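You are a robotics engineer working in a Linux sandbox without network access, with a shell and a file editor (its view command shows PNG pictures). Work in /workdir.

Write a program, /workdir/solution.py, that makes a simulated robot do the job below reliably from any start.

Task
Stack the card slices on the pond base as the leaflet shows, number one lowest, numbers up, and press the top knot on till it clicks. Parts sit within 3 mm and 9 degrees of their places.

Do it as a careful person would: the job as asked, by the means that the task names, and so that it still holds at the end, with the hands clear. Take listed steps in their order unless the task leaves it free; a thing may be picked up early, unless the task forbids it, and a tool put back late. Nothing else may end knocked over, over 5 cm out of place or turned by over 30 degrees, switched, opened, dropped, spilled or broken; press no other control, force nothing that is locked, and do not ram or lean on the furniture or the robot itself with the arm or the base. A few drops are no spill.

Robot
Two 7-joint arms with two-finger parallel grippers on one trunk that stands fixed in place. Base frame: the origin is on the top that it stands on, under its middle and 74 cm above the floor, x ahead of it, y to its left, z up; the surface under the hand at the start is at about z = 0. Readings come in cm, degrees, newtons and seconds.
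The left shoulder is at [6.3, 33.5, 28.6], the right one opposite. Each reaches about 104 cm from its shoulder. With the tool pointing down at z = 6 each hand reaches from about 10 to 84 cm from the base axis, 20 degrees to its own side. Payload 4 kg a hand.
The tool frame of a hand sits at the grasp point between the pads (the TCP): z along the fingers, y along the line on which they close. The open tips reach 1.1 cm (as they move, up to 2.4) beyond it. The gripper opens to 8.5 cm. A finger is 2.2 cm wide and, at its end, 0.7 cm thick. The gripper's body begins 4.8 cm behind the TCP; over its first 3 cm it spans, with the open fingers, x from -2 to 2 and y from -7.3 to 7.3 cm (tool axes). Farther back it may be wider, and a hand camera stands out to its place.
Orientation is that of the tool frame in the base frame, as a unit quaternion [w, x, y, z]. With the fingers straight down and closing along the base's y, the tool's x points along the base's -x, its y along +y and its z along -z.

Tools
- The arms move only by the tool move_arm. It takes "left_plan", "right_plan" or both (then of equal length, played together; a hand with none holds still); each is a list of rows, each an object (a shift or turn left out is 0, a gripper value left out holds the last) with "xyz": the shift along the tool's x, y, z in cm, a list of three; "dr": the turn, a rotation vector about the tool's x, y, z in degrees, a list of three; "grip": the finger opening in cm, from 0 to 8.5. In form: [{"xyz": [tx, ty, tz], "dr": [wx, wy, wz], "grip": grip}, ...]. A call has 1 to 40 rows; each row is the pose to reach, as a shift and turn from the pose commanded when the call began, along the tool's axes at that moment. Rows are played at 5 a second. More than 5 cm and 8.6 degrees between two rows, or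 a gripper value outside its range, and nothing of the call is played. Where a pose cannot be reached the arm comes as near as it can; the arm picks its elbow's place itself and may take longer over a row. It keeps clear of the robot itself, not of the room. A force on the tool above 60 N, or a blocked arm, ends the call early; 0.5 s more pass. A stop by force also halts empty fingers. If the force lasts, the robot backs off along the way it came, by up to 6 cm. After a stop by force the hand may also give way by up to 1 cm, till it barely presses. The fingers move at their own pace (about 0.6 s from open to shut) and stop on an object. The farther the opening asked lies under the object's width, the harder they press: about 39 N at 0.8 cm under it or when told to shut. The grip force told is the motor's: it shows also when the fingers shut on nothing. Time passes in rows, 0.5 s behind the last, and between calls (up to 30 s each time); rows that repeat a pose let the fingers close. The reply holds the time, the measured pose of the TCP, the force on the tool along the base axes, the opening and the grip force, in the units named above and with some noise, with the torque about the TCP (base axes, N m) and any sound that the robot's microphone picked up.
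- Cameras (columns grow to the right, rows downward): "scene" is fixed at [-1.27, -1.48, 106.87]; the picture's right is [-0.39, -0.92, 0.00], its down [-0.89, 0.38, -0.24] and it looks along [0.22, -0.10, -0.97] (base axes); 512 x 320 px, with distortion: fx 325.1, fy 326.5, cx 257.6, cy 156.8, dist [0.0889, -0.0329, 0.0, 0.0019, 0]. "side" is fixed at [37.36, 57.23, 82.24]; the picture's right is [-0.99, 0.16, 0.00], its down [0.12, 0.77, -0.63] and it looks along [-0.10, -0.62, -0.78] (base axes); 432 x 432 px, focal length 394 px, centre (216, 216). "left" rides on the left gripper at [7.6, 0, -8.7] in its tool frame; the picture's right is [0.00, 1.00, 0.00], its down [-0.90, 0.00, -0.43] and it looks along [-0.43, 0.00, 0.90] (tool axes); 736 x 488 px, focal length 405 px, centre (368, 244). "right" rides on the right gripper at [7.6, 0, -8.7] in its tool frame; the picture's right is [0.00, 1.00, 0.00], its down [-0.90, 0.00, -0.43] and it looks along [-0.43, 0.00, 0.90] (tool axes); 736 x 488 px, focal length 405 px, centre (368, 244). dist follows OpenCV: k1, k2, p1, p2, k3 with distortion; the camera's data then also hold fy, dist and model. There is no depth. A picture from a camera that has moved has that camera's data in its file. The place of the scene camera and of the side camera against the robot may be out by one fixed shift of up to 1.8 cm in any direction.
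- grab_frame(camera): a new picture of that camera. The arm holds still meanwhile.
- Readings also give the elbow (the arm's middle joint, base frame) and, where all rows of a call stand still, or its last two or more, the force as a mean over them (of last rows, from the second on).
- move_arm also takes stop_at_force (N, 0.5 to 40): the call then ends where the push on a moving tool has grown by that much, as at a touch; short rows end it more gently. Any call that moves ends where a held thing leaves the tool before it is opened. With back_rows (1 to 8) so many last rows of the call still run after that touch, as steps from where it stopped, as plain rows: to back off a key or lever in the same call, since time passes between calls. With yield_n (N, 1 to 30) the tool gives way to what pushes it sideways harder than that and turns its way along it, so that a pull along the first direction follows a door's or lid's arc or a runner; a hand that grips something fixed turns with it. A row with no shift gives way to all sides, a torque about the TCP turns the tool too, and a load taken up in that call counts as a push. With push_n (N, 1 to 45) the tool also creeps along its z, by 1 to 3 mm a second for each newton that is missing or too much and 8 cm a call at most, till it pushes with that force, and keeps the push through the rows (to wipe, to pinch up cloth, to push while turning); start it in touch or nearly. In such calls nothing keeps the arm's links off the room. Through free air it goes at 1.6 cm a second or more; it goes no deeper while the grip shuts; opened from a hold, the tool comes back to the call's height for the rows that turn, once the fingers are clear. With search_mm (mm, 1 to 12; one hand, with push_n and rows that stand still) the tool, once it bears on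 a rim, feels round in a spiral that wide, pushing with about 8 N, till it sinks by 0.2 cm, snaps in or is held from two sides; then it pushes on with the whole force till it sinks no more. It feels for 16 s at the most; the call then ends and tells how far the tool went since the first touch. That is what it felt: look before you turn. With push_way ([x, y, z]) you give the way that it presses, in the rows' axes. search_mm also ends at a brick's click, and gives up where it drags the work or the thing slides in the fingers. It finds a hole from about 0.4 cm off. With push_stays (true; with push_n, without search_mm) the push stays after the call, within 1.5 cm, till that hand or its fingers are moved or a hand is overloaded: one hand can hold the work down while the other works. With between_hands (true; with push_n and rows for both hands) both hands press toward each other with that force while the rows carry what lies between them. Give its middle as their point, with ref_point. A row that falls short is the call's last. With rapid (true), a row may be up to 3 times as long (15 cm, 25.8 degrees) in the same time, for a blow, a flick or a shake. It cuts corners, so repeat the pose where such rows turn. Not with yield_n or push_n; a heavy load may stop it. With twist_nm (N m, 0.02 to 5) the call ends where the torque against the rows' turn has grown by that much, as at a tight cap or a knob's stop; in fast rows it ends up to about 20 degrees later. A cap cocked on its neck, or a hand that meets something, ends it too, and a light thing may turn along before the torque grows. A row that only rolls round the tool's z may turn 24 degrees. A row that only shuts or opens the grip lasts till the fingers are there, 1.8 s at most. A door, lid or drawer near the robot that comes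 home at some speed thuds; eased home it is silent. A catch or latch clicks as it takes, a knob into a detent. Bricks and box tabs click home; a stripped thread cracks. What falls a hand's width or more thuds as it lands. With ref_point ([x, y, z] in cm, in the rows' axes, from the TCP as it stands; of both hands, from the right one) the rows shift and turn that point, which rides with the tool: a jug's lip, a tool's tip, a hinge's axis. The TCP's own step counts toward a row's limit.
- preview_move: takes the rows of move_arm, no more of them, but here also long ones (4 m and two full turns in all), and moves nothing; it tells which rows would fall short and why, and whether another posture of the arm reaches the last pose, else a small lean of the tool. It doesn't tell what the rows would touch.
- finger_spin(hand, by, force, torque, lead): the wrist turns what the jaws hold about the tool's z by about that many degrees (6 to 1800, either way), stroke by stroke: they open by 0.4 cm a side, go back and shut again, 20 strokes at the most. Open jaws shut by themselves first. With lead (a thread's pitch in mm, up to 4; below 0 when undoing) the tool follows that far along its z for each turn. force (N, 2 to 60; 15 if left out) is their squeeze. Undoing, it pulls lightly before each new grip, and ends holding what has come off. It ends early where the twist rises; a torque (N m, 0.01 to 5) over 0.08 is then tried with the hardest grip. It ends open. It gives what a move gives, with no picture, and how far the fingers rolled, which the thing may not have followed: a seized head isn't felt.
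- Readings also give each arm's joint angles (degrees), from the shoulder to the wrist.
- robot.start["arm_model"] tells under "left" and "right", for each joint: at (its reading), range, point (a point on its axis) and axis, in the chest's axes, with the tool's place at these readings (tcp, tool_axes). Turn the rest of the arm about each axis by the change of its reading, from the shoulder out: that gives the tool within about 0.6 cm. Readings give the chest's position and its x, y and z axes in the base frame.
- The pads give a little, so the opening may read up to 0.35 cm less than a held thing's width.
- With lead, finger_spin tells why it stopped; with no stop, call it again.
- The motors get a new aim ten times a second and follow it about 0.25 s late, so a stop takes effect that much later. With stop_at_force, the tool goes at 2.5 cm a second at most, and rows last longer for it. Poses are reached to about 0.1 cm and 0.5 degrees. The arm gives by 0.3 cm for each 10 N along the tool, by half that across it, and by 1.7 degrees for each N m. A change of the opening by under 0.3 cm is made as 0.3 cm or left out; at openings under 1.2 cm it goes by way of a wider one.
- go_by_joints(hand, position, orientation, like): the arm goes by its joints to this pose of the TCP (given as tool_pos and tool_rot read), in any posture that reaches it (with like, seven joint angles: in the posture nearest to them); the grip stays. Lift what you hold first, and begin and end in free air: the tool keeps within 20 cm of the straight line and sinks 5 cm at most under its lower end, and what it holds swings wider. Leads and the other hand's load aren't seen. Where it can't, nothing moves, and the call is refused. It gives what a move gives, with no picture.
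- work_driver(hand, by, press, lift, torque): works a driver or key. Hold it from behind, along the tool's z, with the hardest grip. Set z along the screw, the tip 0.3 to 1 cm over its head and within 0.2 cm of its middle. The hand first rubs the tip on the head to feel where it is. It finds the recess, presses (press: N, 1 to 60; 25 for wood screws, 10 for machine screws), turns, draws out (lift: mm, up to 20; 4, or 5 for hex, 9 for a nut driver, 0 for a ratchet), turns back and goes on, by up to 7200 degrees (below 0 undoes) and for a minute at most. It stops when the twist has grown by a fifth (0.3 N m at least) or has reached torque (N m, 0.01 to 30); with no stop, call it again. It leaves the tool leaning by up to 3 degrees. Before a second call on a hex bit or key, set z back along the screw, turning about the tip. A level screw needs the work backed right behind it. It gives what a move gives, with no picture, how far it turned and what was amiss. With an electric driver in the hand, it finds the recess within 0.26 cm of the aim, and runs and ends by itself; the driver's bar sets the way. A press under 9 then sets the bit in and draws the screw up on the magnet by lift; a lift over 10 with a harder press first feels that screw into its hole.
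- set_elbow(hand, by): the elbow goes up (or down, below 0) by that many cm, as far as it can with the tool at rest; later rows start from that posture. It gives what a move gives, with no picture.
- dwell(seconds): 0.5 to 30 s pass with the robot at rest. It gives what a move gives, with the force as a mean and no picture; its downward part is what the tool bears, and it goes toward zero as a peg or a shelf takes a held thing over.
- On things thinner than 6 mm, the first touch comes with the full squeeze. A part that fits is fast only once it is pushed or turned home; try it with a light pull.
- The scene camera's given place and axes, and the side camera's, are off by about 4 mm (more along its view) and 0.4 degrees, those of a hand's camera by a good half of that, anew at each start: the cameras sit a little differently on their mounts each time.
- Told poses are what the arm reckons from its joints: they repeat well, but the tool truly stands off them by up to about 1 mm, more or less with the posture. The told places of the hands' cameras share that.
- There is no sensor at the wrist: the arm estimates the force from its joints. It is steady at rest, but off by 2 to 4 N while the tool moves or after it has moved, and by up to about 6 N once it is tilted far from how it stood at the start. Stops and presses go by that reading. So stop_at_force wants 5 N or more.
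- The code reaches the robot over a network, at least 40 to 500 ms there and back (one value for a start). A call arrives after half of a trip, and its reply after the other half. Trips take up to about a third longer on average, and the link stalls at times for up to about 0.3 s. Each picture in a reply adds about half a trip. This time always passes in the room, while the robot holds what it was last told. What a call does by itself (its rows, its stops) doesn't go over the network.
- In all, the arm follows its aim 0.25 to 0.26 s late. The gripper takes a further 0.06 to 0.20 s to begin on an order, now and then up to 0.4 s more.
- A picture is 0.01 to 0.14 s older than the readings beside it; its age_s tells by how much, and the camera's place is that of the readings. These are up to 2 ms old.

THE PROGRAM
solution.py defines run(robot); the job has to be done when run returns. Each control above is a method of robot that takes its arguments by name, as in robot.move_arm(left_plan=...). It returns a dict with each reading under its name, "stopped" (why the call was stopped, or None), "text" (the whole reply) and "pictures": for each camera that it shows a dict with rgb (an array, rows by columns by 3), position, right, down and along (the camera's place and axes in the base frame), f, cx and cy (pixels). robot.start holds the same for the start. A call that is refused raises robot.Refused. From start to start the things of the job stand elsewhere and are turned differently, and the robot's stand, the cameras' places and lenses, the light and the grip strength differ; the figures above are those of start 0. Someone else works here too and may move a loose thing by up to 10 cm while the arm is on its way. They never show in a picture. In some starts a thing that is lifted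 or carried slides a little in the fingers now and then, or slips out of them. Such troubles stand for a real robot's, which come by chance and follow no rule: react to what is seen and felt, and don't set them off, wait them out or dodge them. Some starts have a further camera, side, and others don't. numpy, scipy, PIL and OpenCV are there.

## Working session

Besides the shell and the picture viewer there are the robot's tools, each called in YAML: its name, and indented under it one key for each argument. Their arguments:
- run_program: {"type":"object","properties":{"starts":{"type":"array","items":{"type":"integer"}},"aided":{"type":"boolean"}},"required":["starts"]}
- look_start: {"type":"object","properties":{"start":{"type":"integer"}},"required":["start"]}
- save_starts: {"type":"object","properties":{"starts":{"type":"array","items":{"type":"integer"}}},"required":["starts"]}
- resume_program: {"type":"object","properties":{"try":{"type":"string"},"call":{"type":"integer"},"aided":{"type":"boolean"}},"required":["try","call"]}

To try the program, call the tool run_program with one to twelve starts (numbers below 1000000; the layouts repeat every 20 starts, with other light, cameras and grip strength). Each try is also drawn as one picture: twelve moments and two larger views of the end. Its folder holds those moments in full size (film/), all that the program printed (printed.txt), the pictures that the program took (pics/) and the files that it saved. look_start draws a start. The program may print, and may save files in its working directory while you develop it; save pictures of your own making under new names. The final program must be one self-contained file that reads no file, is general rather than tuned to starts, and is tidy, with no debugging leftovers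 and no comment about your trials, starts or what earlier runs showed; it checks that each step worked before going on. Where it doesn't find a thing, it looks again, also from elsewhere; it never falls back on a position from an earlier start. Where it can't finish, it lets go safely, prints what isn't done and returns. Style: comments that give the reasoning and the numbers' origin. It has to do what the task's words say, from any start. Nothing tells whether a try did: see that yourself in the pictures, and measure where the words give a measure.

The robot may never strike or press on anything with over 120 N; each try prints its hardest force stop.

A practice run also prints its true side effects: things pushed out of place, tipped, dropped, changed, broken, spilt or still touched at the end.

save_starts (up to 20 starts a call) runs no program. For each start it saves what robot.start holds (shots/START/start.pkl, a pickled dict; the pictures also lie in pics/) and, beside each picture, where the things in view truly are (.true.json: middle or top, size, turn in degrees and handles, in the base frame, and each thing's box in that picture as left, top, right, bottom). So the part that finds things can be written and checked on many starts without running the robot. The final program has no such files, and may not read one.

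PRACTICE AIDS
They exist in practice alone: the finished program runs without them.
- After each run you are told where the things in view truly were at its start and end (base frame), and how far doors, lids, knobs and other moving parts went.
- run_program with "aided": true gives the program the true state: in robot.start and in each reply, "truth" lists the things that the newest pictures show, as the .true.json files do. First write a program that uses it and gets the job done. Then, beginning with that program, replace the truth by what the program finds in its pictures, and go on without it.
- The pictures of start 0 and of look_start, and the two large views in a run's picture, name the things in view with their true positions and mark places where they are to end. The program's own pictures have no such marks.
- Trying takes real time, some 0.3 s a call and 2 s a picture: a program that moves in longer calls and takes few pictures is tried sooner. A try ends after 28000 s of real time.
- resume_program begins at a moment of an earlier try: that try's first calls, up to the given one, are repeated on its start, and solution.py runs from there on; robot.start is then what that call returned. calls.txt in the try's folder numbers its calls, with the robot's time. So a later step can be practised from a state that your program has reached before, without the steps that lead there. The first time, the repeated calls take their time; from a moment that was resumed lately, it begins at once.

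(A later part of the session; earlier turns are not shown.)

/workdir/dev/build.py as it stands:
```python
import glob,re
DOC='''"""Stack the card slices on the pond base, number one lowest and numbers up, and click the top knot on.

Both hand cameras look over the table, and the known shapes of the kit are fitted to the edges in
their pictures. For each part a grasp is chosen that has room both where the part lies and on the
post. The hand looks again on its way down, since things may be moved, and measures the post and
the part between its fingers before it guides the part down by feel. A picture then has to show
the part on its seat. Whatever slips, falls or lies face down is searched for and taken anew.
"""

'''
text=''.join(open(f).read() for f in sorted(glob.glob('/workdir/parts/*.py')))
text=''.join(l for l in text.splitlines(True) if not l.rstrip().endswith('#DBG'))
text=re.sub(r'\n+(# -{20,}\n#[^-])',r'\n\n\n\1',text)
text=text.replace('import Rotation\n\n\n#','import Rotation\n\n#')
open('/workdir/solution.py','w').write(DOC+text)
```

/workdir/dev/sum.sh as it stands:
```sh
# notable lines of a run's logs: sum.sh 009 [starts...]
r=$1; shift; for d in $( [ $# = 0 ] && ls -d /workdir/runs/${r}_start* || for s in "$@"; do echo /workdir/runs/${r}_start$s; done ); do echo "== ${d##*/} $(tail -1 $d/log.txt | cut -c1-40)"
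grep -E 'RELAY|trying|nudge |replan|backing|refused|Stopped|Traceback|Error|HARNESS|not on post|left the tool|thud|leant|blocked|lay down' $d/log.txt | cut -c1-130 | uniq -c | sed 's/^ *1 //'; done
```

```bash
cd /workdir; cp tmp/final_020.py solution.py; for d in runs/021_*; do echo "${d##*/} drops $(grep -c 'slipped out' $d/log.txt) $(grep TRUE $d/log.txt | sed 's/[0-9]*:[0-9.]*\/[-0-9]*\///g') $(grep -E '^Done|^Stopped' $d/log.txt | cut -c1-60)"; done; bash dev/sum.sh 021 117 107 113 | grep -v "refused\|left the tool" | cut -c1-130
```

```text
021_start100 drops 4 TRUE 0 0 0 0 0 0 0 0 0 0 0 0 0 Done: all twelve slices are stacked and the top knot has cli
021_start103 drops 6 TRUE 0 0 0 0 0 0 0 0 0 0 0 0 0 Done: all twelve slices are stacked and the top knot has cli
021_start105 drops 7 TRUE 0 0 0 0 0 0 0 0 0 0 0 0 0 Done: all twelve slices are stacked and the top knot has cli
021_start107 drops 7 TRUE 0 0 0 0 0 0 0 0 0 0 0 0 0 Done: all twelve slices are stacked and the top knot has cli
021_start108 drops 3 TRUE 0 0 0 0 0 0 0 0 0 0 0 0 0 Done: all twelve slices are stacked and the top knot has cli
021_start110 drops 6 TRUE 0 0 0 0 0 0 0 0 0 0 0 0 0 Done: all twelve slices are stacked and the top knot has cli
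021_start111 drops 3 TRUE 0 0 0 0 0 0 0 0 0 0 0 0 0 Done: all twelve slices are stacked and the top knot has cli
021_start113 drops 7 TRUE 0 0 0 0 0 0 0 0 0 0 0 0 0 Done: all twelve slices are stacked and the top knot has cli
021_start115 drops 5 TRUE 0 0 0 0 0 0 0 0 0 0 0 0 0 Done: all twelve slices are stacked and the top knot has cli
021_start116 drops 2 TRUE 0 0 0 0 0 0 0 0 0 0 0 0 0 Done: all twelve slices are stacked and the top knot has cli
021_start117 drops 1 TRUE 90 0 0 0 0 0 0 0 0 0 0 0 126 Stopped, since no hand can get at slice 1. Not put on: slice
021_start119 drops 5 TRUE 0 0 0 0 0 0 0 0 0 0 0 0 0 Done: all twelve slices are stacked and the top knot has cli
== 021_start117 END calls 177 t 475.3 cpu 189.570490728
  [31] HARNESS drops 1
    [31 move_arm] heard: thud
slice 1: it slipped out of the fingers; trying again
  [40] not on post
  [101] not on post
  [150] not on post
Stopped, since no hand can get at slice 1. Not put on: slice 1, slice 2, slice 3, slice 4, slice 5, slice 6, slice 7, slice 8, sli
== 021_start107 END calls 572 t 733.6 cpu 114.064553578
  [29] HARNESS drops 1
slice 1: it slipped out of the fingers; trying again
  [72] HARNESS drops 2
    [72 move_arm] heard: thud
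slice 2: it slipped out of the fingers; trying again
slice 6: it caught on the post; trying again
  [220] HARNESS drops 7
    [220 move_arm] heard: thud, thud
slice 7: it slipped out of the fingers; trying again
  [272] HARNESS drops 8
slice 8: it slipped out of the fingers; trying again
  [301] HARNESS drops 9
slice 9: it slipped out of the fingers; trying again
  [347] HARNESS drops 10
slice 10: it slipped out of the fingers; trying again
  [356] not on post
  lay down [35.   30.    1.05] tilt 1 lean 30
slice 11: the post is not seen where it was; trying again
slice 12: it caught on the post; trying again
[499 t=640] PLAN 13 left RELAY at [49.56 24.3   1.49] cost 7.6 lean 15/20
  lay down [35.83 29.32  2.18] tilt 103 lean 15
  [536] HARNESS drops 13
the top knot: it slipped out of the fingers; trying again
== 021_start113 END calls 518 t 769.0 cpu 265.209528754
  [35] HARNESS drops 1
slice 1: it slipped out of the fingers; trying again
  [112] HARNESS drops 4
slice 4: it slipped out of the fingers; trying again
  [184] HARNESS drops 6
    [184 move_arm] heard: thud
slice 6: it slipped out of the fingers; trying again
[213 t=297] PLAN 7 left RELAY at [ 40.19 -25.18   1.68] cost 3.9 lean 30/55
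  replan 0.90 moved 4.38 179.5
[229 t=354] PLAN 7 left RELAY at [ 40.18 -24.92   1.65] cost 3.9 lean 36/55
  replan 0.92 moved 3.54 179.9
[233 t=365] PLAN 7 right RELAY at [ 40.26 -23.93   0.85] cost 0.0 lean 35/0
  lay down [30.   25.    1.01] tilt 0 lean 0
  [269] HARNESS drops 7
    [269 move_arm] heard: thud
slice 7: it slipped out of the fingers; trying again
  [339] HARNESS drops 9
slice 9: it slipped out of the fingers; trying again
  [363] HARNESS drops 10
slice 10: it slipped out of the fingers; trying again
  [461] HARNESS drops 13
    [461 move_arm] heard: thud
the top knot: it slipped out of the fingers; trying again
  [470] not on post
[474 t=700] PLAN 13 left RELAY at [43.73 -4.1   0.91] cost 6.7 lean 0/0
  lay down [32.84 -6.09  1.88] tilt 90 lean 0
```

View /workdir/runs/021_start117/film.png

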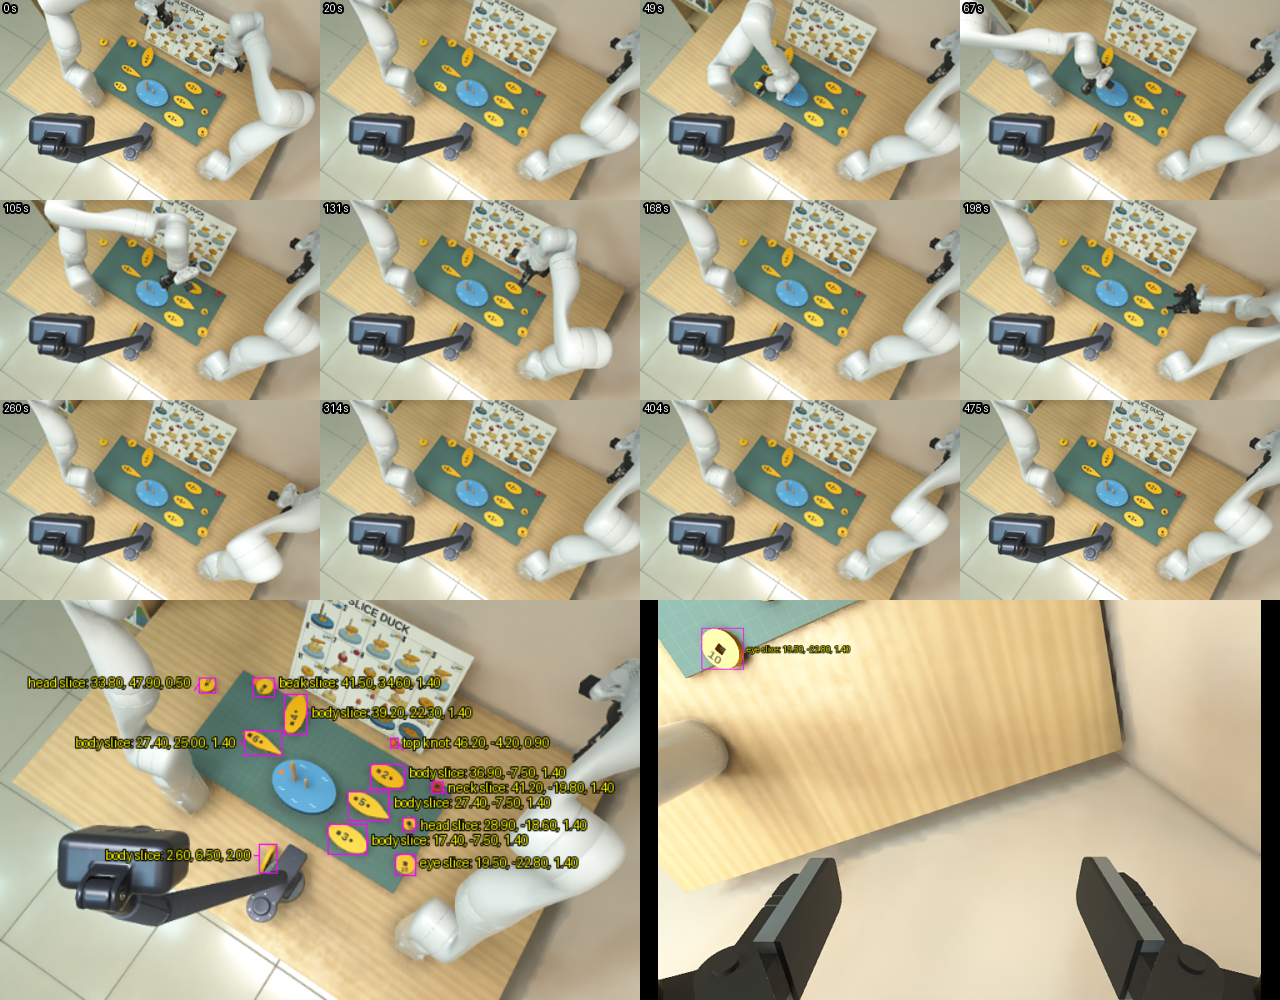

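```bash
cd /workdir && cmp solution.py tmp/final_020.py && echo same && wc -l solution.py && diff -r tmp/parts_020 parts | head -120; ls runs | tail -15
```

```text
same
2082 solution.py
diff -r tmp/parts_020/60_arm.py parts/60_arm.py
115,116c115,122
<     def obstacles(self, but=None):
<         return Obstacles(self.world, self.other.bulk(self.other.joints), but or self.load)
---
>     def is_parked(self):
>         return gap(self.at, self.park)[0] < 2
> 
>     def obstacles(self, but=None, later=False):
>         """What the hand must keep off: now or, if later, once the other arm has made way."""
>         other = self.other
>         joints = other.posture(other.park) if later and not other.is_parked() else other.joints
>         return Obstacles(self.world, other.bulk(joints), but or self.load)
261c267
<         if gap(self.at, self.park)[0] > 2:
---
>         if not self.is_parked():
diff -r tmp/parts_020/70_plan.py parts/70_plan.py
208c208
<     obstacles = {arm: Obstacles(world, arm.other.bulk(arm.other.posture(arm.other.park)), number) for arm in arms}
---
>     obstacles = {arm: arm.obstacles(number, later=True) for arm in arms}
248c248
<     obstacles = {arm: Obstacles(world, arm.other.bulk(arm.other.posture(arm.other.park)), number) for arm in arms}
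---
>     obstacles = {arm: arm.obstacles(number, later=True) for arm in arms}
diff -r tmp/parts_020/80_job.py parts/80_job.py
209,210c209,210
<         """A plan that ends on the post or, failing that, on a spot where the part can be taken afresh; or None."""
<         for final in (True, False):
---
>         """A plan that ends on the post or, if none does or three have failed, on a better spot; else None."""
>         for final in (True, False) if self.tries_at(number) < 3 else (False, True):
020_start84
020_start90
020_start95
021_start100
021_start103
021_start105
021_start107
021_start108
021_start110
021_start111
021_start113
021_start115
021_start116
021_start117
021_start119
```

```bash
cd /workdir && python3 dev/build.py && python3 dev/lint.py; awk 'length>120' solution.py | wc -l; cp solution.py tmp/final_022.py; rm -rf tmp/parts_022; cp -r parts tmp/parts_022; diff tmp/final_020.py solution.py; grep -nE "truth|pickle|open\(|imwrite|debug|DEBUG" solution.py
```

```text
unused local likely_places score
0
1214,1215c1214,1221
<     def obstacles(self, but=None):
<         return Obstacles(self.world, self.other.bulk(self.other.joints), but or self.load)
---
>     def is_parked(self):
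>         return gap(self.at, self.park)[0] < 2
> 
>     def obstacles(self, but=None, later=False):
>         """What the hand must keep off: now or, if later, once the other arm has made way."""
>         other = self.other
>         joints = other.posture(other.park) if later and not other.is_parked() else other.joints
>         return Obstacles(self.world, other.bulk(joints), but or self.load)
1360c1366
<         if gap(self.at, self.park)[0] > 2:
---
>         if not self.is_parked():
1572c1578
<     obstacles = {arm: Obstacles(world, arm.other.bulk(arm.other.posture(arm.other.park)), number) for arm in arms}
---
>     obstacles = {arm: arm.obstacles(number, later=True) for arm in arms}
1612c1618
<     obstacles = {arm: Obstacles(world, arm.other.bulk(arm.other.posture(arm.other.park)), number) for arm in arms}
---
>     obstacles = {arm: arm.obstacles(number, later=True) for arm in arms}
1848,1849c1854,1855
<         """A plan that ends on the post or, failing that, on a spot where the part can be taken afresh; or None."""
<         for final in (True, False):
---
>         """A plan that ends on the post or, if none does or three have failed, on a better spot; else None."""
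>         for final in (True, False) if self.tries_at(number) < 3 else (False, True):
```

run_program:
  starts: [72,80,81,82,83,85,86,87,88,89,133,137]
  aided: false

```text
start 72: the program ran to its end; ended at 543 s after 398 calls; force stops 0; side effects: none; picture: runs/022_start72/film.png
truly, at the start (base frame, cm): body slice middle [27.4, 30.0, 1.4], turned -90.0 degrees; body slice middle [46.9, -2.5, 1.4], turned -90.0 degrees; body slice middle [27.4, -2.5, 1.4], turned -90.0 degrees; body slice middle [52.4, 27.5, 1.4], turned -83.0 degrees; body slice middle [37.4, -2.5, 1.4], turned -90.0 degrees; body slice middle [37.4, 30.0, 1.4], turned -90.0 degrees; neck slice middle [39.9, -14.6, 1.4], turned -3.0 degrees; head slice middle [27.4, 42.0, 1.4], turned -90.0 degrees; beak slice middle [44.6, 41.2, 1.4], turned -114.0 degrees; eye slice middle [30.0, -15.3, 1.4], turned 86.0 degrees; head slice middle [51.7, 51.7, 0.5], turned -11.0 degrees; head slice middle [50.0, -24.7, 0.5], turned -54.0 degrees; top knot middle [54.6, -0.9, 0.9], turned -71.0 degrees; pond base middle [32.9, 14.0, 8.6], turned -90.0 degrees; duck model board middle [37.4, 14.0, 0.5], turned -90.0 degrees; duck model leaflet middle [66.9, 14.0, 13.3], turned -90.0 degrees
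truly, at the end (base frame, cm): body slice middle [33.0, 14.6, 3.6], turned -90.0 degrees; body slice middle [33.0, 14.5, 4.6], turned -90.0 degrees; body slice middle [33.0, 14.3, 5.6], turned -90.0 degrees; body slice middle [33.0, 13.8, 6.6], turned -90.0 degrees; body slice middle [33.0, 13.3, 7.6], turned -90.0 degrees; body slice middle [33.0, 12.9, 8.6], turned -90.0 degrees; neck slice middle [33.0, 16.9, 9.6], turned -90.0 degrees; head slice middle [33.0, 16.9, 10.6], turned -90.0 degrees; beak slice middle [32.9, 17.7, 11.5], turned -90.0 degrees; eye slice middle [33.0, 16.9, 12.5], turned -90.0 degrees; head slice middle [33.0, 16.9, 13.5], turned -90.0 degrees; head slice middle [33.0, 16.9, 14.5], turned -90.0 degrees; top knot middle [32.9, 16.9, 16.4], turned 0.0 degrees
the top knot: it is not made out between the fingers; trying again
Done: all twelve slices are stacked and the top knot has clicked.

start 80: the program ran to its end; ended at 577 s after 347 calls; force stops 0; side effects: none; picture: runs/022_start80/film.png
truly, at the start (base frame, cm): body slice middle [17.4, 10.0, 1.4], turned -90.0 degrees; body slice middle [36.9, -22.5, 1.4], turned -90.0 degrees; body slice middle [17.4, -22.5, 1.4], turned -90.0 degrees; body slice middle [38.3, 4.5, 1.4], turned -161.0 degrees; body slice middle [27.4, -22.5, 1.4], turned -90.0 degrees; body slice middle [27.4, 10.0, 1.4], turned -90.0 degrees; neck slice middle [25.4, -43.9, 0.5], turned 28.0 degrees; head slice middle [18.1, 32.5, 0.5], turned 57.0 degrees; beak slice middle [38.5, 32.3, 0.5], turned -65.0 degrees; eye slice middle [20.4, -34.5, 1.4], turned 130.0 degrees; head slice middle [36.4, 20.0, 1.4], turned -29.0 degrees; head slice middle [29.8, -33.1, 1.4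], turned 100.0 degrees; top knot middle [45.3, 13.2, 0.9], turned 59.0 degrees; duck model leaflet middle [56.9, -6.0, 13.3], turned -90.0 degrees; duck model board middle [27.4, -6.0, 0.5], turned -90.0 degrees; pond base middle [22.9, -6.0, 8.6], turned -90.0 degrees
truly, at the end (base frame, cm): body slice middle [22.9, -5.5, 3.6], turned -90.0 degrees; body slice middle [22.9, -5.5, 4.6], turned -90.0 degrees; body slice middle [22.9, -5.7, 5.6], turned -90.0 degrees; body slice middle [22.9, -6.3, 6.6], turned -90.0 degrees; body slice middle [22.9, -6.7, 7.6], turned -90.0 degrees; body slice middle [23.0, -7.2, 8.6], turned -90.0 degrees; neck slice middle [22.9, -3.2, 9.6], turned -89.0 degrees; head slice middle [22.9, -3.2, 10.6], turned -90.0 degrees; beak slice middle [22.9, -2.3, 11.5], turned -88.0 degrees; eye slice middle [22.9, -3.1, 12.5], turned -89.0 degrees; head slice middle [22.9, -3.2, 13.5], turned -90.0 degrees; head slice middle [22.9, -3.1, 14.5], turned -90.0 degrees; top knot middle [22.9, -3.2, 16.4], turned 129.0 degrees
Done: all twelve slices are stacked and the top knot has clicked.

start 81: the program ran to its end; ended at 559 s after 360 calls; force stops 0; side effects: none; picture: runs/022_start81/film.png
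truly, at the start (base frame, cm): body slice middle [27.4, 20.0, 1.4], turned -90.0 degrees; body slice middle [46.9, -12.5, 1.4], turned -90.0 degrees; body slice middle [27.4, -12.5, 1.4], turned -90.0 degrees; body slice middle [48.9, 16.1, 1.4], turned 114.0 degrees; body slice middle [37.4, -12.5, 1.4], turned -90.0 degrees; body slice middle [37.4, 20.0, 1.4], turned -90.0 degrees; neck slice middle [52.5, -27.1, 1.4], turned -95.0 degrees; head slice middle [21.4, 42.9, 0.5], turned -56.0 degrees; beak slice middle [54.3, 41.3, 0.5], turned -47.0 degrees; eye slice middle [28.3, -23.1, 1.4], turned -77.0 degrees; head slice middle [51.3, 32.9, 1.4], turned -33.0 degrees; head slice middle [34.9, -28.2, 1.4], turned -137.0 degrees; top knot middle [52.3, 1.6, 1.8], turned 18.0 degrees; pond base middle [32.9, 4.0, 8.6], turned -90.0 degrees; duck model board middle [37.4, 4.0, 0.5], turned -90.0 degrees; duck model leaflet middle [66.7, 2.0, 13.3], turned -90.0 degrees
truly, at the end (base frame, cm): body slice middle [32.9, 4.5, 3.6], turned -90.0 degrees; body slice middle [33.0, 4.4, 4.6], turned -90.0 degrees; body slice middle [33.0, 4.2, 5.6], turned -90.0 degrees; body slice middle [33.0, 3.7, 6.6], turned -89.0 degrees; body slice middle [32.9, 3.3, 7.6], turned -90.0 degrees; body slice middle [33.0, 2.8, 8.6], turned -90.0 degrees; neck slice middle [32.9, 6.8, 9.6], turned -90.0 degrees; head slice middle [33.0, 6.8, 10.6], turned -90.0 degrees; beak slice middle [33.0, 7.6, 11.5], turned -90.0 degrees; eye slice middle [33.0, 6.8, 12.5], turned -91.0 degrees; head slice middle [32.9, 6.8, 13.5], turned -89.0 degrees; head slice middle [33.0, 6.8, 14.5], turned -89.0 degrees; top knot middle [32.9, 6.8, 16.4], turned 117.0 degrees
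slice 9: it caught on the post; trying again
Done: all twelve slices are stacked and the top knot has clicked.

start 82: the program ran to its end; ended at 533 s after 338 calls; force stops 0; side effects: none; picture: runs/022_start82/film.png
truly, at the start (base frame, cm): body slice middle [22.4, 20.0, 1.4], turned -90.0 degrees; body slice middle [41.9, -12.5, 1.4], turned -90.0 degrees; body slice middle [22.4, -12.5, 1.4], turned -90.0 degrees; body slice middle [42.5, 13.0, 1.4], turned -149.0 degrees; body slice middle [32.4, -12.5, 1.4], turned -90.0 degrees; body slice middle [32.4, 20.0, 1.4], turned -90.0 degrees; neck slice middle [38.8, -35.0, 0.5], turned -41.0 degrees; head slice middle [22.4, 32.0, 1.4], turned -90.0 degrees; beak slice middle [47.0, 28.1, 1.4], turned -145.0 degrees; eye slice middle [11.9, -23.2, 0.5], turned -81.0 degrees; head slice middle [41.5, 38.5, 1.0], turned -29.0 degrees; head slice middle [42.4, -24.5, 1.4], turned -110.0 degrees; top knot middle [47.1, 4.8, 1.8], turned -36.0 degrees; duck model leaflet middle [61.9, 4.0, 13.3], turned -90.0 degrees; pond base middle [27.9, 4.0, 8.6], turned -90.0 degrees; duck model board middle [32.4, 4.0, 0.5], turned -90.0 degrees
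truly, at the end (base frame, cm): body slice middle [28.0, 4.5, 3.6], turned -90.0 degrees; body slice middle [28.0, 4.4, 4.6], turned -90.0 degrees; body slice middle [28.0, 4.2, 5.6], turned -90.0 degrees; body slice middle [28.0, 3.7, 6.6], turned -90.0 degrees; body slice middle [28.0, 3.2, 7.6], turned -90.0 degrees; body slice middle [28.0, 2.8, 8.6], turned -90.0 degrees; neck slice middle [28.0, 6.8, 9.6], turned -90.0 degrees; head slice middle [28.0, 6.8, 10.6], turned -90.0 degrees; beak slice middle [27.9, 7.6, 11.5], turned -90.0 degrees; eye slice middle [28.0, 6.8, 12.5], turned -89.0 degrees; head slice middle [28.0, 6.8, 13.5], turned -91.0 degrees; head slice middle [27.9, 6.8, 14.5], turned -89.0 degrees; top knot middle [27.9, 6.8, 16.4], turned -37.0 degrees
Done: all twelve slices are stacked and the top knot has clicked.

start 83: the program ran to its end; ended at 509 s after 330 calls; force stops 0; side effects: none; picture: runs/022_start83/film.png
truly, at the start (base frame, cm): body slice middle [27.4, 25.0, 1.4], turned -90.0 degrees; body slice middle [46.9, -7.5, 1.4], turned -90.0 degrees; body slice middle [27.4, -7.5, 1.4], turned -90.0 degrees; body slice middle [47.2, 21.0, 1.4], turned 14.0 degrees; body slice middle [37.4, -7.5, 1.4], turned -90.0 degrees; body slice middle [37.4, 25.0, 1.4], turned -90.0 degrees; neck slice middle [42.9, -24.8, 1.1], turned 133.0 degrees; head slice middle [27.4, 37.0, 1.4], turned -90.0 degrees; beak slice middle [39.4, 48.1, 0.5], turned -158.0 degrees; eye slice middle [23.0, -22.8, 1.4], turned -122.0 degrees; head slice middle [53.2, 40.9, 1.3], turned 165.0 degrees; head slice middle [36.9, -24.4, 1.2], turned 99.0 degrees; top knot middle [52.4, -7.9, 1.8], turned -149.0 degrees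; duck model leaflet middle [65.8, 10.2, 13.3], turned -92.0 degrees; pond base middle [32.9, 9.0, 8.6], turned -90.0 degrees; duck model board middle [37.4, 9.0, 0.5], turned -90.0 degrees
truly, at the end (base frame, cm): body slice middle [32.9, 9.6, 3.6], turned -90.0 degrees; body slice middle [32.9, 9.5, 4.6], turned -90.0 degrees; body slice middle [32.9, 9.3, 5.6], turned -90.0 degrees; body slice middle [32.9, 8.8, 6.6], turned -90.0 degrees; body slice middle [32.9, 8.3, 7.6], turned -90.0 degrees; body slice middle [32.9, 7.8, 8.6], turned -89.0 degrees; neck slice middle [32.9, 11.9, 9.6], turned -89.0 degrees; head slice middle [32.9, 11.9, 10.6], turned -89.0 degrees; beak slice middle [32.9, 12.7, 11.5], turned -89.0 degrees; eye slice middle [32.9, 11.9, 12.5], turned -90.0 degrees; head slice middle [32.9, 11.9, 13.5], turned -90.0 degrees; head slice middle [32.9, 11.9, 14.5], turned -90.0 degrees; top knot middle [32.9, 11.8, 16.4], turned 114.0 degrees
Done: all twelve slices are stacked and the top knot has clicked.

start 85: the program ran to its end; ended at 606 s after 376 calls; force stops 0; side effects: none; picture: runs/022_start85/film.png
truly, at the start (base frame, cm): body slice middle [17.4, 30.0, 1.4], turned -90.0 degrees; body slice middle [36.9, -2.5, 1.4], turned -90.0 degrees; body slice middle [17.4, -2.5, 1.4], turned -90.0 degrees; body slice middle [42.5, 14.5, 1.4], turned -91.0 degrees; body slice middle [27.4, -2.5, 1.4], turned -90.0 degrees; body slice middle [27.4, 30.0, 1.4], turned -90.0 degrees; neck slice middle [34.5, -17.8, 1.4], turned 87.0 degrees; head slice middle [19.1, 52.7, 0.5], turned 117.0 degrees; beak slice middle [39.2, 49.3, 0.9], turned -155.0 degrees; eye slice middle [5.1, -16.2, 0.5],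 turned 38.0 degrees; head slice middle [35.3, 39.3, 1.4], turned 15.0 degrees; head slice middle [26.7, -24.0, 0.5], turned -86.0 degrees; top knot middle [45.2, -3.3, 0.9], turned -35.0 degrees; duck model leaflet middle [56.9, 14.0, 13.3], turned -90.0 degrees; duck model board middle [27.4, 14.0, 0.5], turned -90.0 degrees; pond base middle [22.9, 14.0, 8.6], turned -90.0 degrees
truly, at the end (base frame, cm): body slice middle [23.0, 14.5, 3.6], turned -90.0 degrees; body slice middle [23.0, 14.4, 4.6], turned -90.0 degrees; body slice middle [22.8, 14.2, 5.6], turned -90.0 degrees; body slice middle [22.9, 13.7, 6.6], turned -90.0 degrees; body slice middle [22.9, 13.2, 7.6], turned -90.0 degrees; body slice middle [22.9, 12.7, 8.6], turned -90.0 degrees; neck slice middle [22.9, 16.9, 9.6], turned -91.0 degrees; beak slice middle [22.8, 17.6, 11.5], turned -90.0 degrees; eye slice middle [22.9, 16.8, 12.5], turned -90.0 degrees; head slice middle [22.9, 16.8, 13.5], turned -90.0 degrees; head slice middle [22.9, 16.8, 14.5], turned -90.0 degrees; top knot middle [22.9, 16.8, 16.4], turned -155.0 degrees; duck model leaflet middle [56.9, 14.0, 13.3], turned -90.0 degrees
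Done: all twelve slices are stacked and the top knot has clicked.

start 86: the program ran to its end; ended at 573 s after 411 calls; force stops 0; side effects: none; picture: runs/022_start86/film.png
truly, at the start (base frame, cm): body slice middle [17.4, 25.0, 1.4], turned -90.0 degrees; body slice middle [36.9, -7.5, 1.4], turned -90.0 degrees; body slice middle [17.4, -7.5, 1.4], turned -90.0 degrees; body slice middle [39.9, 18.9, 1.4], turned 51.0 degrees; body slice middle [27.4, -7.5, 1.4], turned -90.0 degrees; body slice middle [27.4, 25.0, 1.4], turned -90.0 degrees; neck slice middle [34.3, -21.8, 1.4], turned -2.0 degrees; head slice middle [17.4, 37.0, 1.4], turned -90.0 degrees; beak slice middle [36.9, 36.5, 1.4], turned -90.0 degrees; eye slice middle [10.7, -19.9, 1.1], turned -110.0 degrees; head slice middle [43.9, 46.3, 0.5], turned 48.0 degrees; head slice middle [39.6, -19.0, 1.4], turned 17.0 degrees; top knot middle [42.5, -6.1, 1.8], turned -40.0 degrees; duck model leaflet middle [56.9, 9.0, 13.3], turned -90.0 degrees; duck model board middle [27.4, 9.0, 0.5], turned -90.0 degrees; pond base middle [22.9, 9.0, 8.6], turned -90.0 degrees
truly, at the end (base frame, cm): body slice middle [22.9, 9.5, 3.6], turned -90.0 degrees; body slice middle [22.9, 9.4, 4.6], turned -90.0 degrees; body slice middle [22.9, 9.2, 5.6], turned -90.0 degrees; body slice middle [22.9, 8.7, 6.6], turned -90.0 degrees; body slice middle [22.9, 8.2, 7.6], turned -90.0 degrees; body slice middle [23.0, 7.7, 8.6], turned -90.0 degrees; neck slice middle [22.9, 11.9, 9.6], turned -90.0 degrees; head slice middle [22.9, 11.8, 10.6], turned -89.0 degrees; beak slice middle [22.9, 12.7, 11.5], turned -91.0 degrees; eye slice middle [22.9, 11.8, 12.5], turned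 -89.0 degrees; head slice middle [22.9, 11.9, 13.5], turned -89.0 degrees; head slice middle [23.0, 11.9, 14.5], turned -90.0 degrees; top knot middle [22.9, 11.8, 16.4], turned 142.0 degrees
slice 3: it slipped out of the fingers; trying again
slice 5: it slipped out of the fingers; trying again
slice 12: it slipped out of the fingers; trying again
Done: all twelve slices are stacked and the top knot has clicked.

start 87: the program ran to its end; ended at 513 s after 364 calls; force stops 0; side effects: none; picture: runs/022_start87/film.png
truly, at the start (base frame, cm): body slice middle [22.4, 30.0, 1.4], turned -90.0 degrees; body slice middle [41.9, -2.5, 1.4], turned -90.0 degrees; body slice middle [22.4, -2.5, 1.4], turned -90.0 degrees; body slice middle [41.9, 30.0, 1.4], turned -90.0 degrees; body slice middle [32.4, -2.5, 1.4], turned -90.0 degrees; body slice middle [32.4, 30.0, 1.4], turned -90.0 degrees; neck slice middle [42.3, -23.8, 0.5], turned -138.0 degrees; head slice middle [22.4, 42.0, 1.4], turned -90.0 degrees; beak slice middle [38.2, 43.1, 1.4], turned 103.0 degrees; eye slice middle [16.4, -17.5, 1.2], turned -27.0 degrees; head slice middle [27.9, 50.8, 0.5], turned 103.0 degrees; head slice middle [43.5, -14.5, 1.4], turned 33.0 degrees; top knot middle [49.5, 23.2, 0.9], turned -4.0 degrees; pond base middle [27.9, 14.0, 8.6], turned -90.0 degrees; duck model board middle [32.4, 14.0, 0.5], turned -90.0 degrees; duck model leaflet middle [61.9, 14.0, 13.3], turned -90.0 degrees
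truly, at the end (base frame, cm): body slice middle [27.9, 14.6, 3.6], turned -90.0 degrees; body slice middle [27.9, 14.5, 4.6], turned -90.0 degrees; body slice middle [27.9, 14.3, 5.6], turned -90.0 degrees; body slice middle [27.9, 13.8, 6.6], turned -89.0 degrees; body slice middle [28.0, 13.2, 7.6], turned -90.0 degrees; body slice middle [28.0, 12.8, 8.6], turned -89.0 degrees; neck slice middle [27.9, 16.9, 9.6], turned -89.0 degrees; head slice middle [27.9, 16.9, 10.6], turned -89.0 degrees; beak slice middle [27.9, 17.7, 11.5], turned -87.0 degrees; eye slice middle [27.9, 16.8, 12.5], turned -90.0 degrees; head slice middle [27.9, 16.9, 13.5], turned -90.0 degrees; head slice middle [27.9, 16.8, 14.5], turned -90.0 degrees; top knot middle [27.9, 16.8, 16.4], turned -58.0 degrees; duck model leaflet middle [61.9, 14.0, 13.3], turned -90.0 degrees
Done: all twelve slices are stacked and the top knot has clicked.

start 88: the program ran to its end; ended at 523 s after 373 calls; force stops 0; side effects: none; picture: runs/022_start88/film.png
truly, at the start (base frame, cm): body slice middle [27.4, 10.0, 1.4], turned -90.0 degrees; body slice middle [46.9, -22.5, 1.4], turned -90.0 degrees; body slice middle [27.4, -22.5, 1.4], turned -90.0 degrees; body slice middle [47.4, 10.7, 1.4], turned -37.0 degrees; body slice middle [37.4, -22.5, 1.4], turned -90.0 degrees; body slice middle [37.4, 10.0, 1.4], turned -90.0 degrees; neck slice middle [50.7, -35.5, 1.4], turned -38.0 degrees; head slice middle [24.0, 32.1, 0.5], turned -96.0 degrees; beak slice middle [51.1, 24.9, 1.4], turned 85.0 degrees; eye slice middle [19.9, -34.7, 1.0], turned -30.0 degrees; head slice middle [37.4, 22.0, 1.4], turned -90.0 degrees; head slice middle [40.9, -32.8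, 1.4], turned -89.0 degrees; top knot middle [50.8, -5.1, 1.8], turned 152.0 degrees; pond base middle [32.9, -6.0, 8.6], turned -90.0 degrees; duck model leaflet middle [66.8, -11.1, 13.3], turned -90.0 degrees; duck model board middle [37.4, -6.0, 0.5], turned -90.0 degrees
truly, at the end (base frame, cm): body slice middle [32.9, -5.5, 3.6], turned -90.0 degrees; body slice middle [33.0, -5.6, 4.6], turned -90.0 degrees; body slice middle [32.9, -5.8, 5.6], turned -90.0 degrees; body slice middle [33.0, -6.3, 6.6], turned -90.0 degrees; body slice middle [33.0, -6.8, 7.6], turned -89.0 degrees; body slice middle [33.0, -7.3, 8.6], turned -89.0 degrees; neck slice middle [32.9, -3.2, 9.6], turned -90.0 degrees; head slice middle [32.9, -3.2, 10.6], turned -91.0 degrees; beak slice middle [32.9, -2.4, 11.5], turned -88.0 degrees; eye slice middle [32.9, -3.2, 12.5], turned -91.0 degrees; head slice middle [33.0, -3.2, 13.5], turned -90.0 degrees; head slice middle [32.9, -3.2, 14.5], turned -91.0 degrees; top knot middle [32.9, -3.2, 16.4], turned -103.0 degrees
slice 4: it slipped out of the fingers; trying again
slice 11: it caught on the post; trying again
Done: all twelve slices are stacked and the top knot has clicked.

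start 89: the program ran to its end; ended at 513 s after 353 calls; force stops 0; side effects: none; picture: runs/022_start89/film.png
truly, at the start (base frame, cm): body slice middle [17.4, 30.0, 1.4], turned -90.0 degrees; body slice middle [36.9, -2.5, 1.4], turned -90.0 degrees; body slice middle [17.4, -2.5, 1.4], turned -90.0 degrees; body slice middle [37.8, 21.6, 1.4], turned -179.0 degrees; body slice middle [27.4, -2.5, 1.4], turned -90.0 degrees; body slice middle [27.4, 30.0, 1.4], turned -90.0 degrees; neck slice middle [44.3, -17.8, 1.0], turned 119.0 degrees; head slice middle [17.4, 42.0, 1.4], turned -90.0 degrees; beak slice middle [44.3, 43.1, 1.1], turned -26.0 degrees; eye slice middle [19.1, -12.0, 1.4], turned 92.0 degrees; head slice middle [35.8, 42.3, 1.4], turned -19.0 degrees; head slice middle [43.3, -9.4, 1.2], turned 98.0 degrees; top knot middle [44.6, 11.1, 0.9], turned -107.0 degrees; duck model leaflet middle [56.9, 14.0, 13.3], turned -90.0 degrees; duck model board middle [27.4, 14.0, 0.5], turned -90.0 degrees; pond base middle [22.9, 14.0, 8.6], turned -90.0 degrees
truly, at the end (base frame, cm): body slice middle [23.0, 14.5, 3.6], turned -90.0 degrees; body slice middle [23.0, 14.4, 4.6], turned -90.0 degrees; body slice middle [23.0, 13.7, 6.6], turned -90.0 degrees; body slice middle [23.0, 13.2, 7.6], turned -90.0 degrees; body slice middle [23.0, 12.8, 8.6], turned -90.0 degrees; neck slice middle [22.9, 16.8, 9.6], turned -90.0 degrees; head slice middle [22.9, 16.8, 10.6], turned -90.0 degrees; beak slice middle [22.9, 17.6, 11.5], turned -90.0 degrees; eye slice middle [23.0, 16.8, 12.5], turned -89.0 degrees; head slice middle [23.0, 16.8, 13.5], turned -90.0 degrees; head slice middle [23.0, 16.8, 14.5],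 turned -90.0 degrees; top knot middle [22.9, 16.8, 16.4], turned -123.0 degrees; duck model leaflet middle [56.9, 14.0, 13.3], turned -90.0 degrees
Done: all twelve slices are stacked and the top knot has clicked.

start 133: the program ran to its end; ended at 638 s after 399 calls; force stops 0; side effects: none; picture: runs/022_start133/film.png
truly, at the start (base frame, cm): body slice middle [17.4, 25.0, 1.4], turned -90.0 degrees; body slice middle [36.9, -7.5, 1.4], turned -90.0 degrees; body slice middle [17.4, -7.5, 1.4], turned -90.0 degrees; body slice middle [36.9, 25.0, 1.4], turned -90.0 degrees; body slice middle [27.4, -7.5, 1.4], turned -90.0 degrees; body slice middle [27.4, 25.0, 1.4], turned -90.0 degrees; neck slice middle [40.2, -24.4, 1.3], turned 77.0 degrees; head slice middle [17.4, 37.0, 1.4], turned -90.0 degrees; beak slice middle [40.3, 44.9, 0.9], turned -130.0 degrees; eye slice middle [18.5, -19.3, 1.4], turned -116.0 degrees; head slice middle [44.2, 36.2, 1.1], turned 73.0 degrees; head slice middle [25.0, -29.7, 0.5], turned 43.0 degrees; top knot middle [47.3, 24.5, 0.9], turned 98.0 degrees; duck model leaflet middle [55.3, -0.9, 13.3], turned -88.0 degrees; duck model board middle [27.4, 9.0, 0.5], turned -90.0 degrees; pond base middle [22.9, 9.0, 8.6], turned -90.0 degrees
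truly, at the end (base frame, cm): body slice middle [23.0, 9.6, 3.6], turned -90.0 degrees; body slice middle [23.0, 9.4, 4.6], turned -90.0 degrees; body slice middle [22.9, 9.2, 5.6], turned -89.0 degrees; body slice middle [22.9, 8.7, 6.6], turned -89.0 degrees; body slice middle [23.0, 8.2, 7.6], turned -89.0 degrees; body slice middle [23.0, 7.8, 8.6], turned -89.0 degrees; neck slice middle [22.9, 11.9, 9.6], turned -89.0 degrees; head slice middle [22.9, 11.8, 10.6], turned -89.0 degrees; beak slice middle [23.0, 12.6, 11.5], turned -90.0 degrees; eye slice middle [22.9, 11.8, 12.5], turned -90.0 degrees; head slice middle [22.9, 11.9, 13.5], turned -90.0 degrees; head slice middle [22.9, 11.8, 14.5], turned -91.0 degrees; top knot middle [22.9, 11.8, 16.4], turned 128.0 degrees
slice 6: it caught on the post; trying again
slice 6: it is not made out between the fingers; trying again
the top knot: the post is not seen where it was; trying again
Done: all twelve slices are stacked and the top knot has clicked.

start 137: the program ran to its end; ended at 511 s after 367 calls; force stops 0; side effects: none; picture: runs/022_start137/film.png
truly, at the start (base frame, cm): body slice middle [17.4, 25.0, 1.4], turned -90.0 degrees; body slice middle [36.9, -7.5, 1.4], turned -90.0 degrees; body slice middle [17.4, -7.5, 1.4], turned -90.0 degrees; body slice middle [39.2, 22.3, 1.4], turned 17.0 degrees; body slice middle [27.4, -7.5, 1.4], turned -90.0 degrees; body slice middle [27.4, 25.0, 1.4], turned -90.0 degrees; neck slice middle [41.2, -19.8, 1.4], turned 8.0 degrees; head slice middle [15.0, 46.5, 0.5], turned -64.0 degrees; beak slice middle [41.5, 34.6, 1.4], turned -93.0 degrees; eye slice middle [19.5, -22.8, 1.4], turned -66.0 degrees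; head slice middle [33.8, 47.9, 0.5], turned 103.0 degrees; head slice middle [28.9, -18.6, 1.4], turned -36.0 degrees; top knot middle [46.2, -4.2, 0.9], turned 25.0 degrees; duck model leaflet middle [56.9, 9.0, 13.3], turned -90.0 degrees; duck model board middle [27.4, 9.0, 0.5], turned -90.0 degrees; pond base middle [22.9, 9.0, 8.6], turned -90.0 degrees
truly, at the end (base frame, cm): body slice middle [23.0, 9.5, 3.6], turned -90.0 degrees; body slice middle [23.0, 9.5, 4.6], turned -90.0 degrees; body slice middle [23.0, 9.2, 5.6], turned -90.0 degrees; body slice middle [23.0, 8.8, 6.6], turned -90.0 degrees; body slice middle [23.0, 8.3, 7.6], turned -90.0 degrees; body slice middle [23.0, 7.8, 8.6], turned -90.0 degrees; neck slice middle [23.0, 11.9, 9.6], turned -90.0 degrees; head slice middle [23.0, 11.9, 10.6], turned -90.0 degrees; beak slice middle [23.0, 12.7, 11.5], turned -92.0 degrees; eye slice middle [23.0, 11.9, 12.5], turned -90.0 degrees; head slice middle [23.0, 11.9, 13.5], turned -90.0 degrees; head slice middle [23.0, 11.9, 14.5], turned -89.0 degrees; top knot middle [22.9, 11.8, 16.4], turned 126.0 degrees
slice 12: it caught on the post; trying again
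Done: all twelve slices are stacked and the top knot has clicked.
```

```bash
cd /workdir && cat tmp/nums2.py | head -60; python3 tmp/nums2.py tmp/m.png $(ls runs | grep ^022_); python3 -c "
from PIL import Image
print(Image.open('/workdir/tmp/m.png').size)"; ls runs/022_start85 runs/022_start85/film
```

```text
# for each run, the picture taken after each slice was let go on the post, cropped to that slice
exec(open('/workdir/dev/load.py').read())
POND_AT={0:(22.9,-6),1:(32.9,4),2:(27.9,4),3:(32.9,9),4:(32.9,-6),5:(22.9,14),6:(22.9,9),7:(27.9,14),8:(32.9,-6),9:(22.9,14),10:(27.9,-1),11:(27.9,14),12:(32.9,14),13:(22.9,9),14:(32.9,4),15:(27.9,9),16:(27.9,9),17:(22.9,9),18:(27.9,-1),19:(32.9,-1)}
rows=[]
for run in sys.argv[2:]:
    x,y=POND_AT[int(run.split('start')[1])%20]; base=shift(x,y+2.8,3.1)@turn('z',-90); pics=[]
    for j in sorted(glob.glob('/workdir/runs/%s/pics/*t.json'%run))[2:]:
        d=json.load(open(j)); cam=pose(d['position'],np.c_[d['right'],d['down'],d['along']]); pics.append((j,cam,(cam@inv(MOUNT))[:3,3],d))
    tiles={}
    for (j0,c0,t0,_),(j,cam,t,d) in zip(pics,pics[1:]):
        if np.linalg.norm((t-t0)[:2])<.5 and np.linalg.norm((t-base[:3,3])[:2])<4.5 and t0[2]>18:
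            k=int(round(t[2]-(t0[2]-18.5)-6-3.1))+1
            if not 1<=k<=13: continue
            c=apply(base,(1.8 if k<7 else 0,0,PEG_TOP+3.3)); j=j0; l=apply(inv(c0),c); p=d['f']*l[:2]/l[2]+[368,244]; r=int(d['f']/l[2]*(3.2 if k<7 else 2.6))
            im=cv2.getRectSubPix(cv2.imread(j[:-4]+'png'),(2*r,2*r),tuple(map(float,p))); tiles[k]=cv2.resize(im,(112,112),interpolation=cv2.INTER_AREA)
    lab=np.full((112,50,3),255,np.uint8); cv2.putText(lab,run.split('start')[1],(2,60),0,.6,(0,0,0),2)
    rows.append(np.hstack([lab]+[tiles.get(k,np.zeros((112,112,3),np.uint8)) for k in range(1,14)]))
cv2.imwrite(sys.argv[1],np.vstack(rows))
(1506, 1344)
runs/022_start85:
calls.txt
film
film.png
pics
printed.txt
solution.py

runs/022_start85/film:
00_0s.png
01_23s.png
02_60s.png
03_85s.png
04_113s.png
05_144s.png
06_197s.png
07_244s.png
08_303s.png
09_376s.png
10_497s.png
11_606s.png
```

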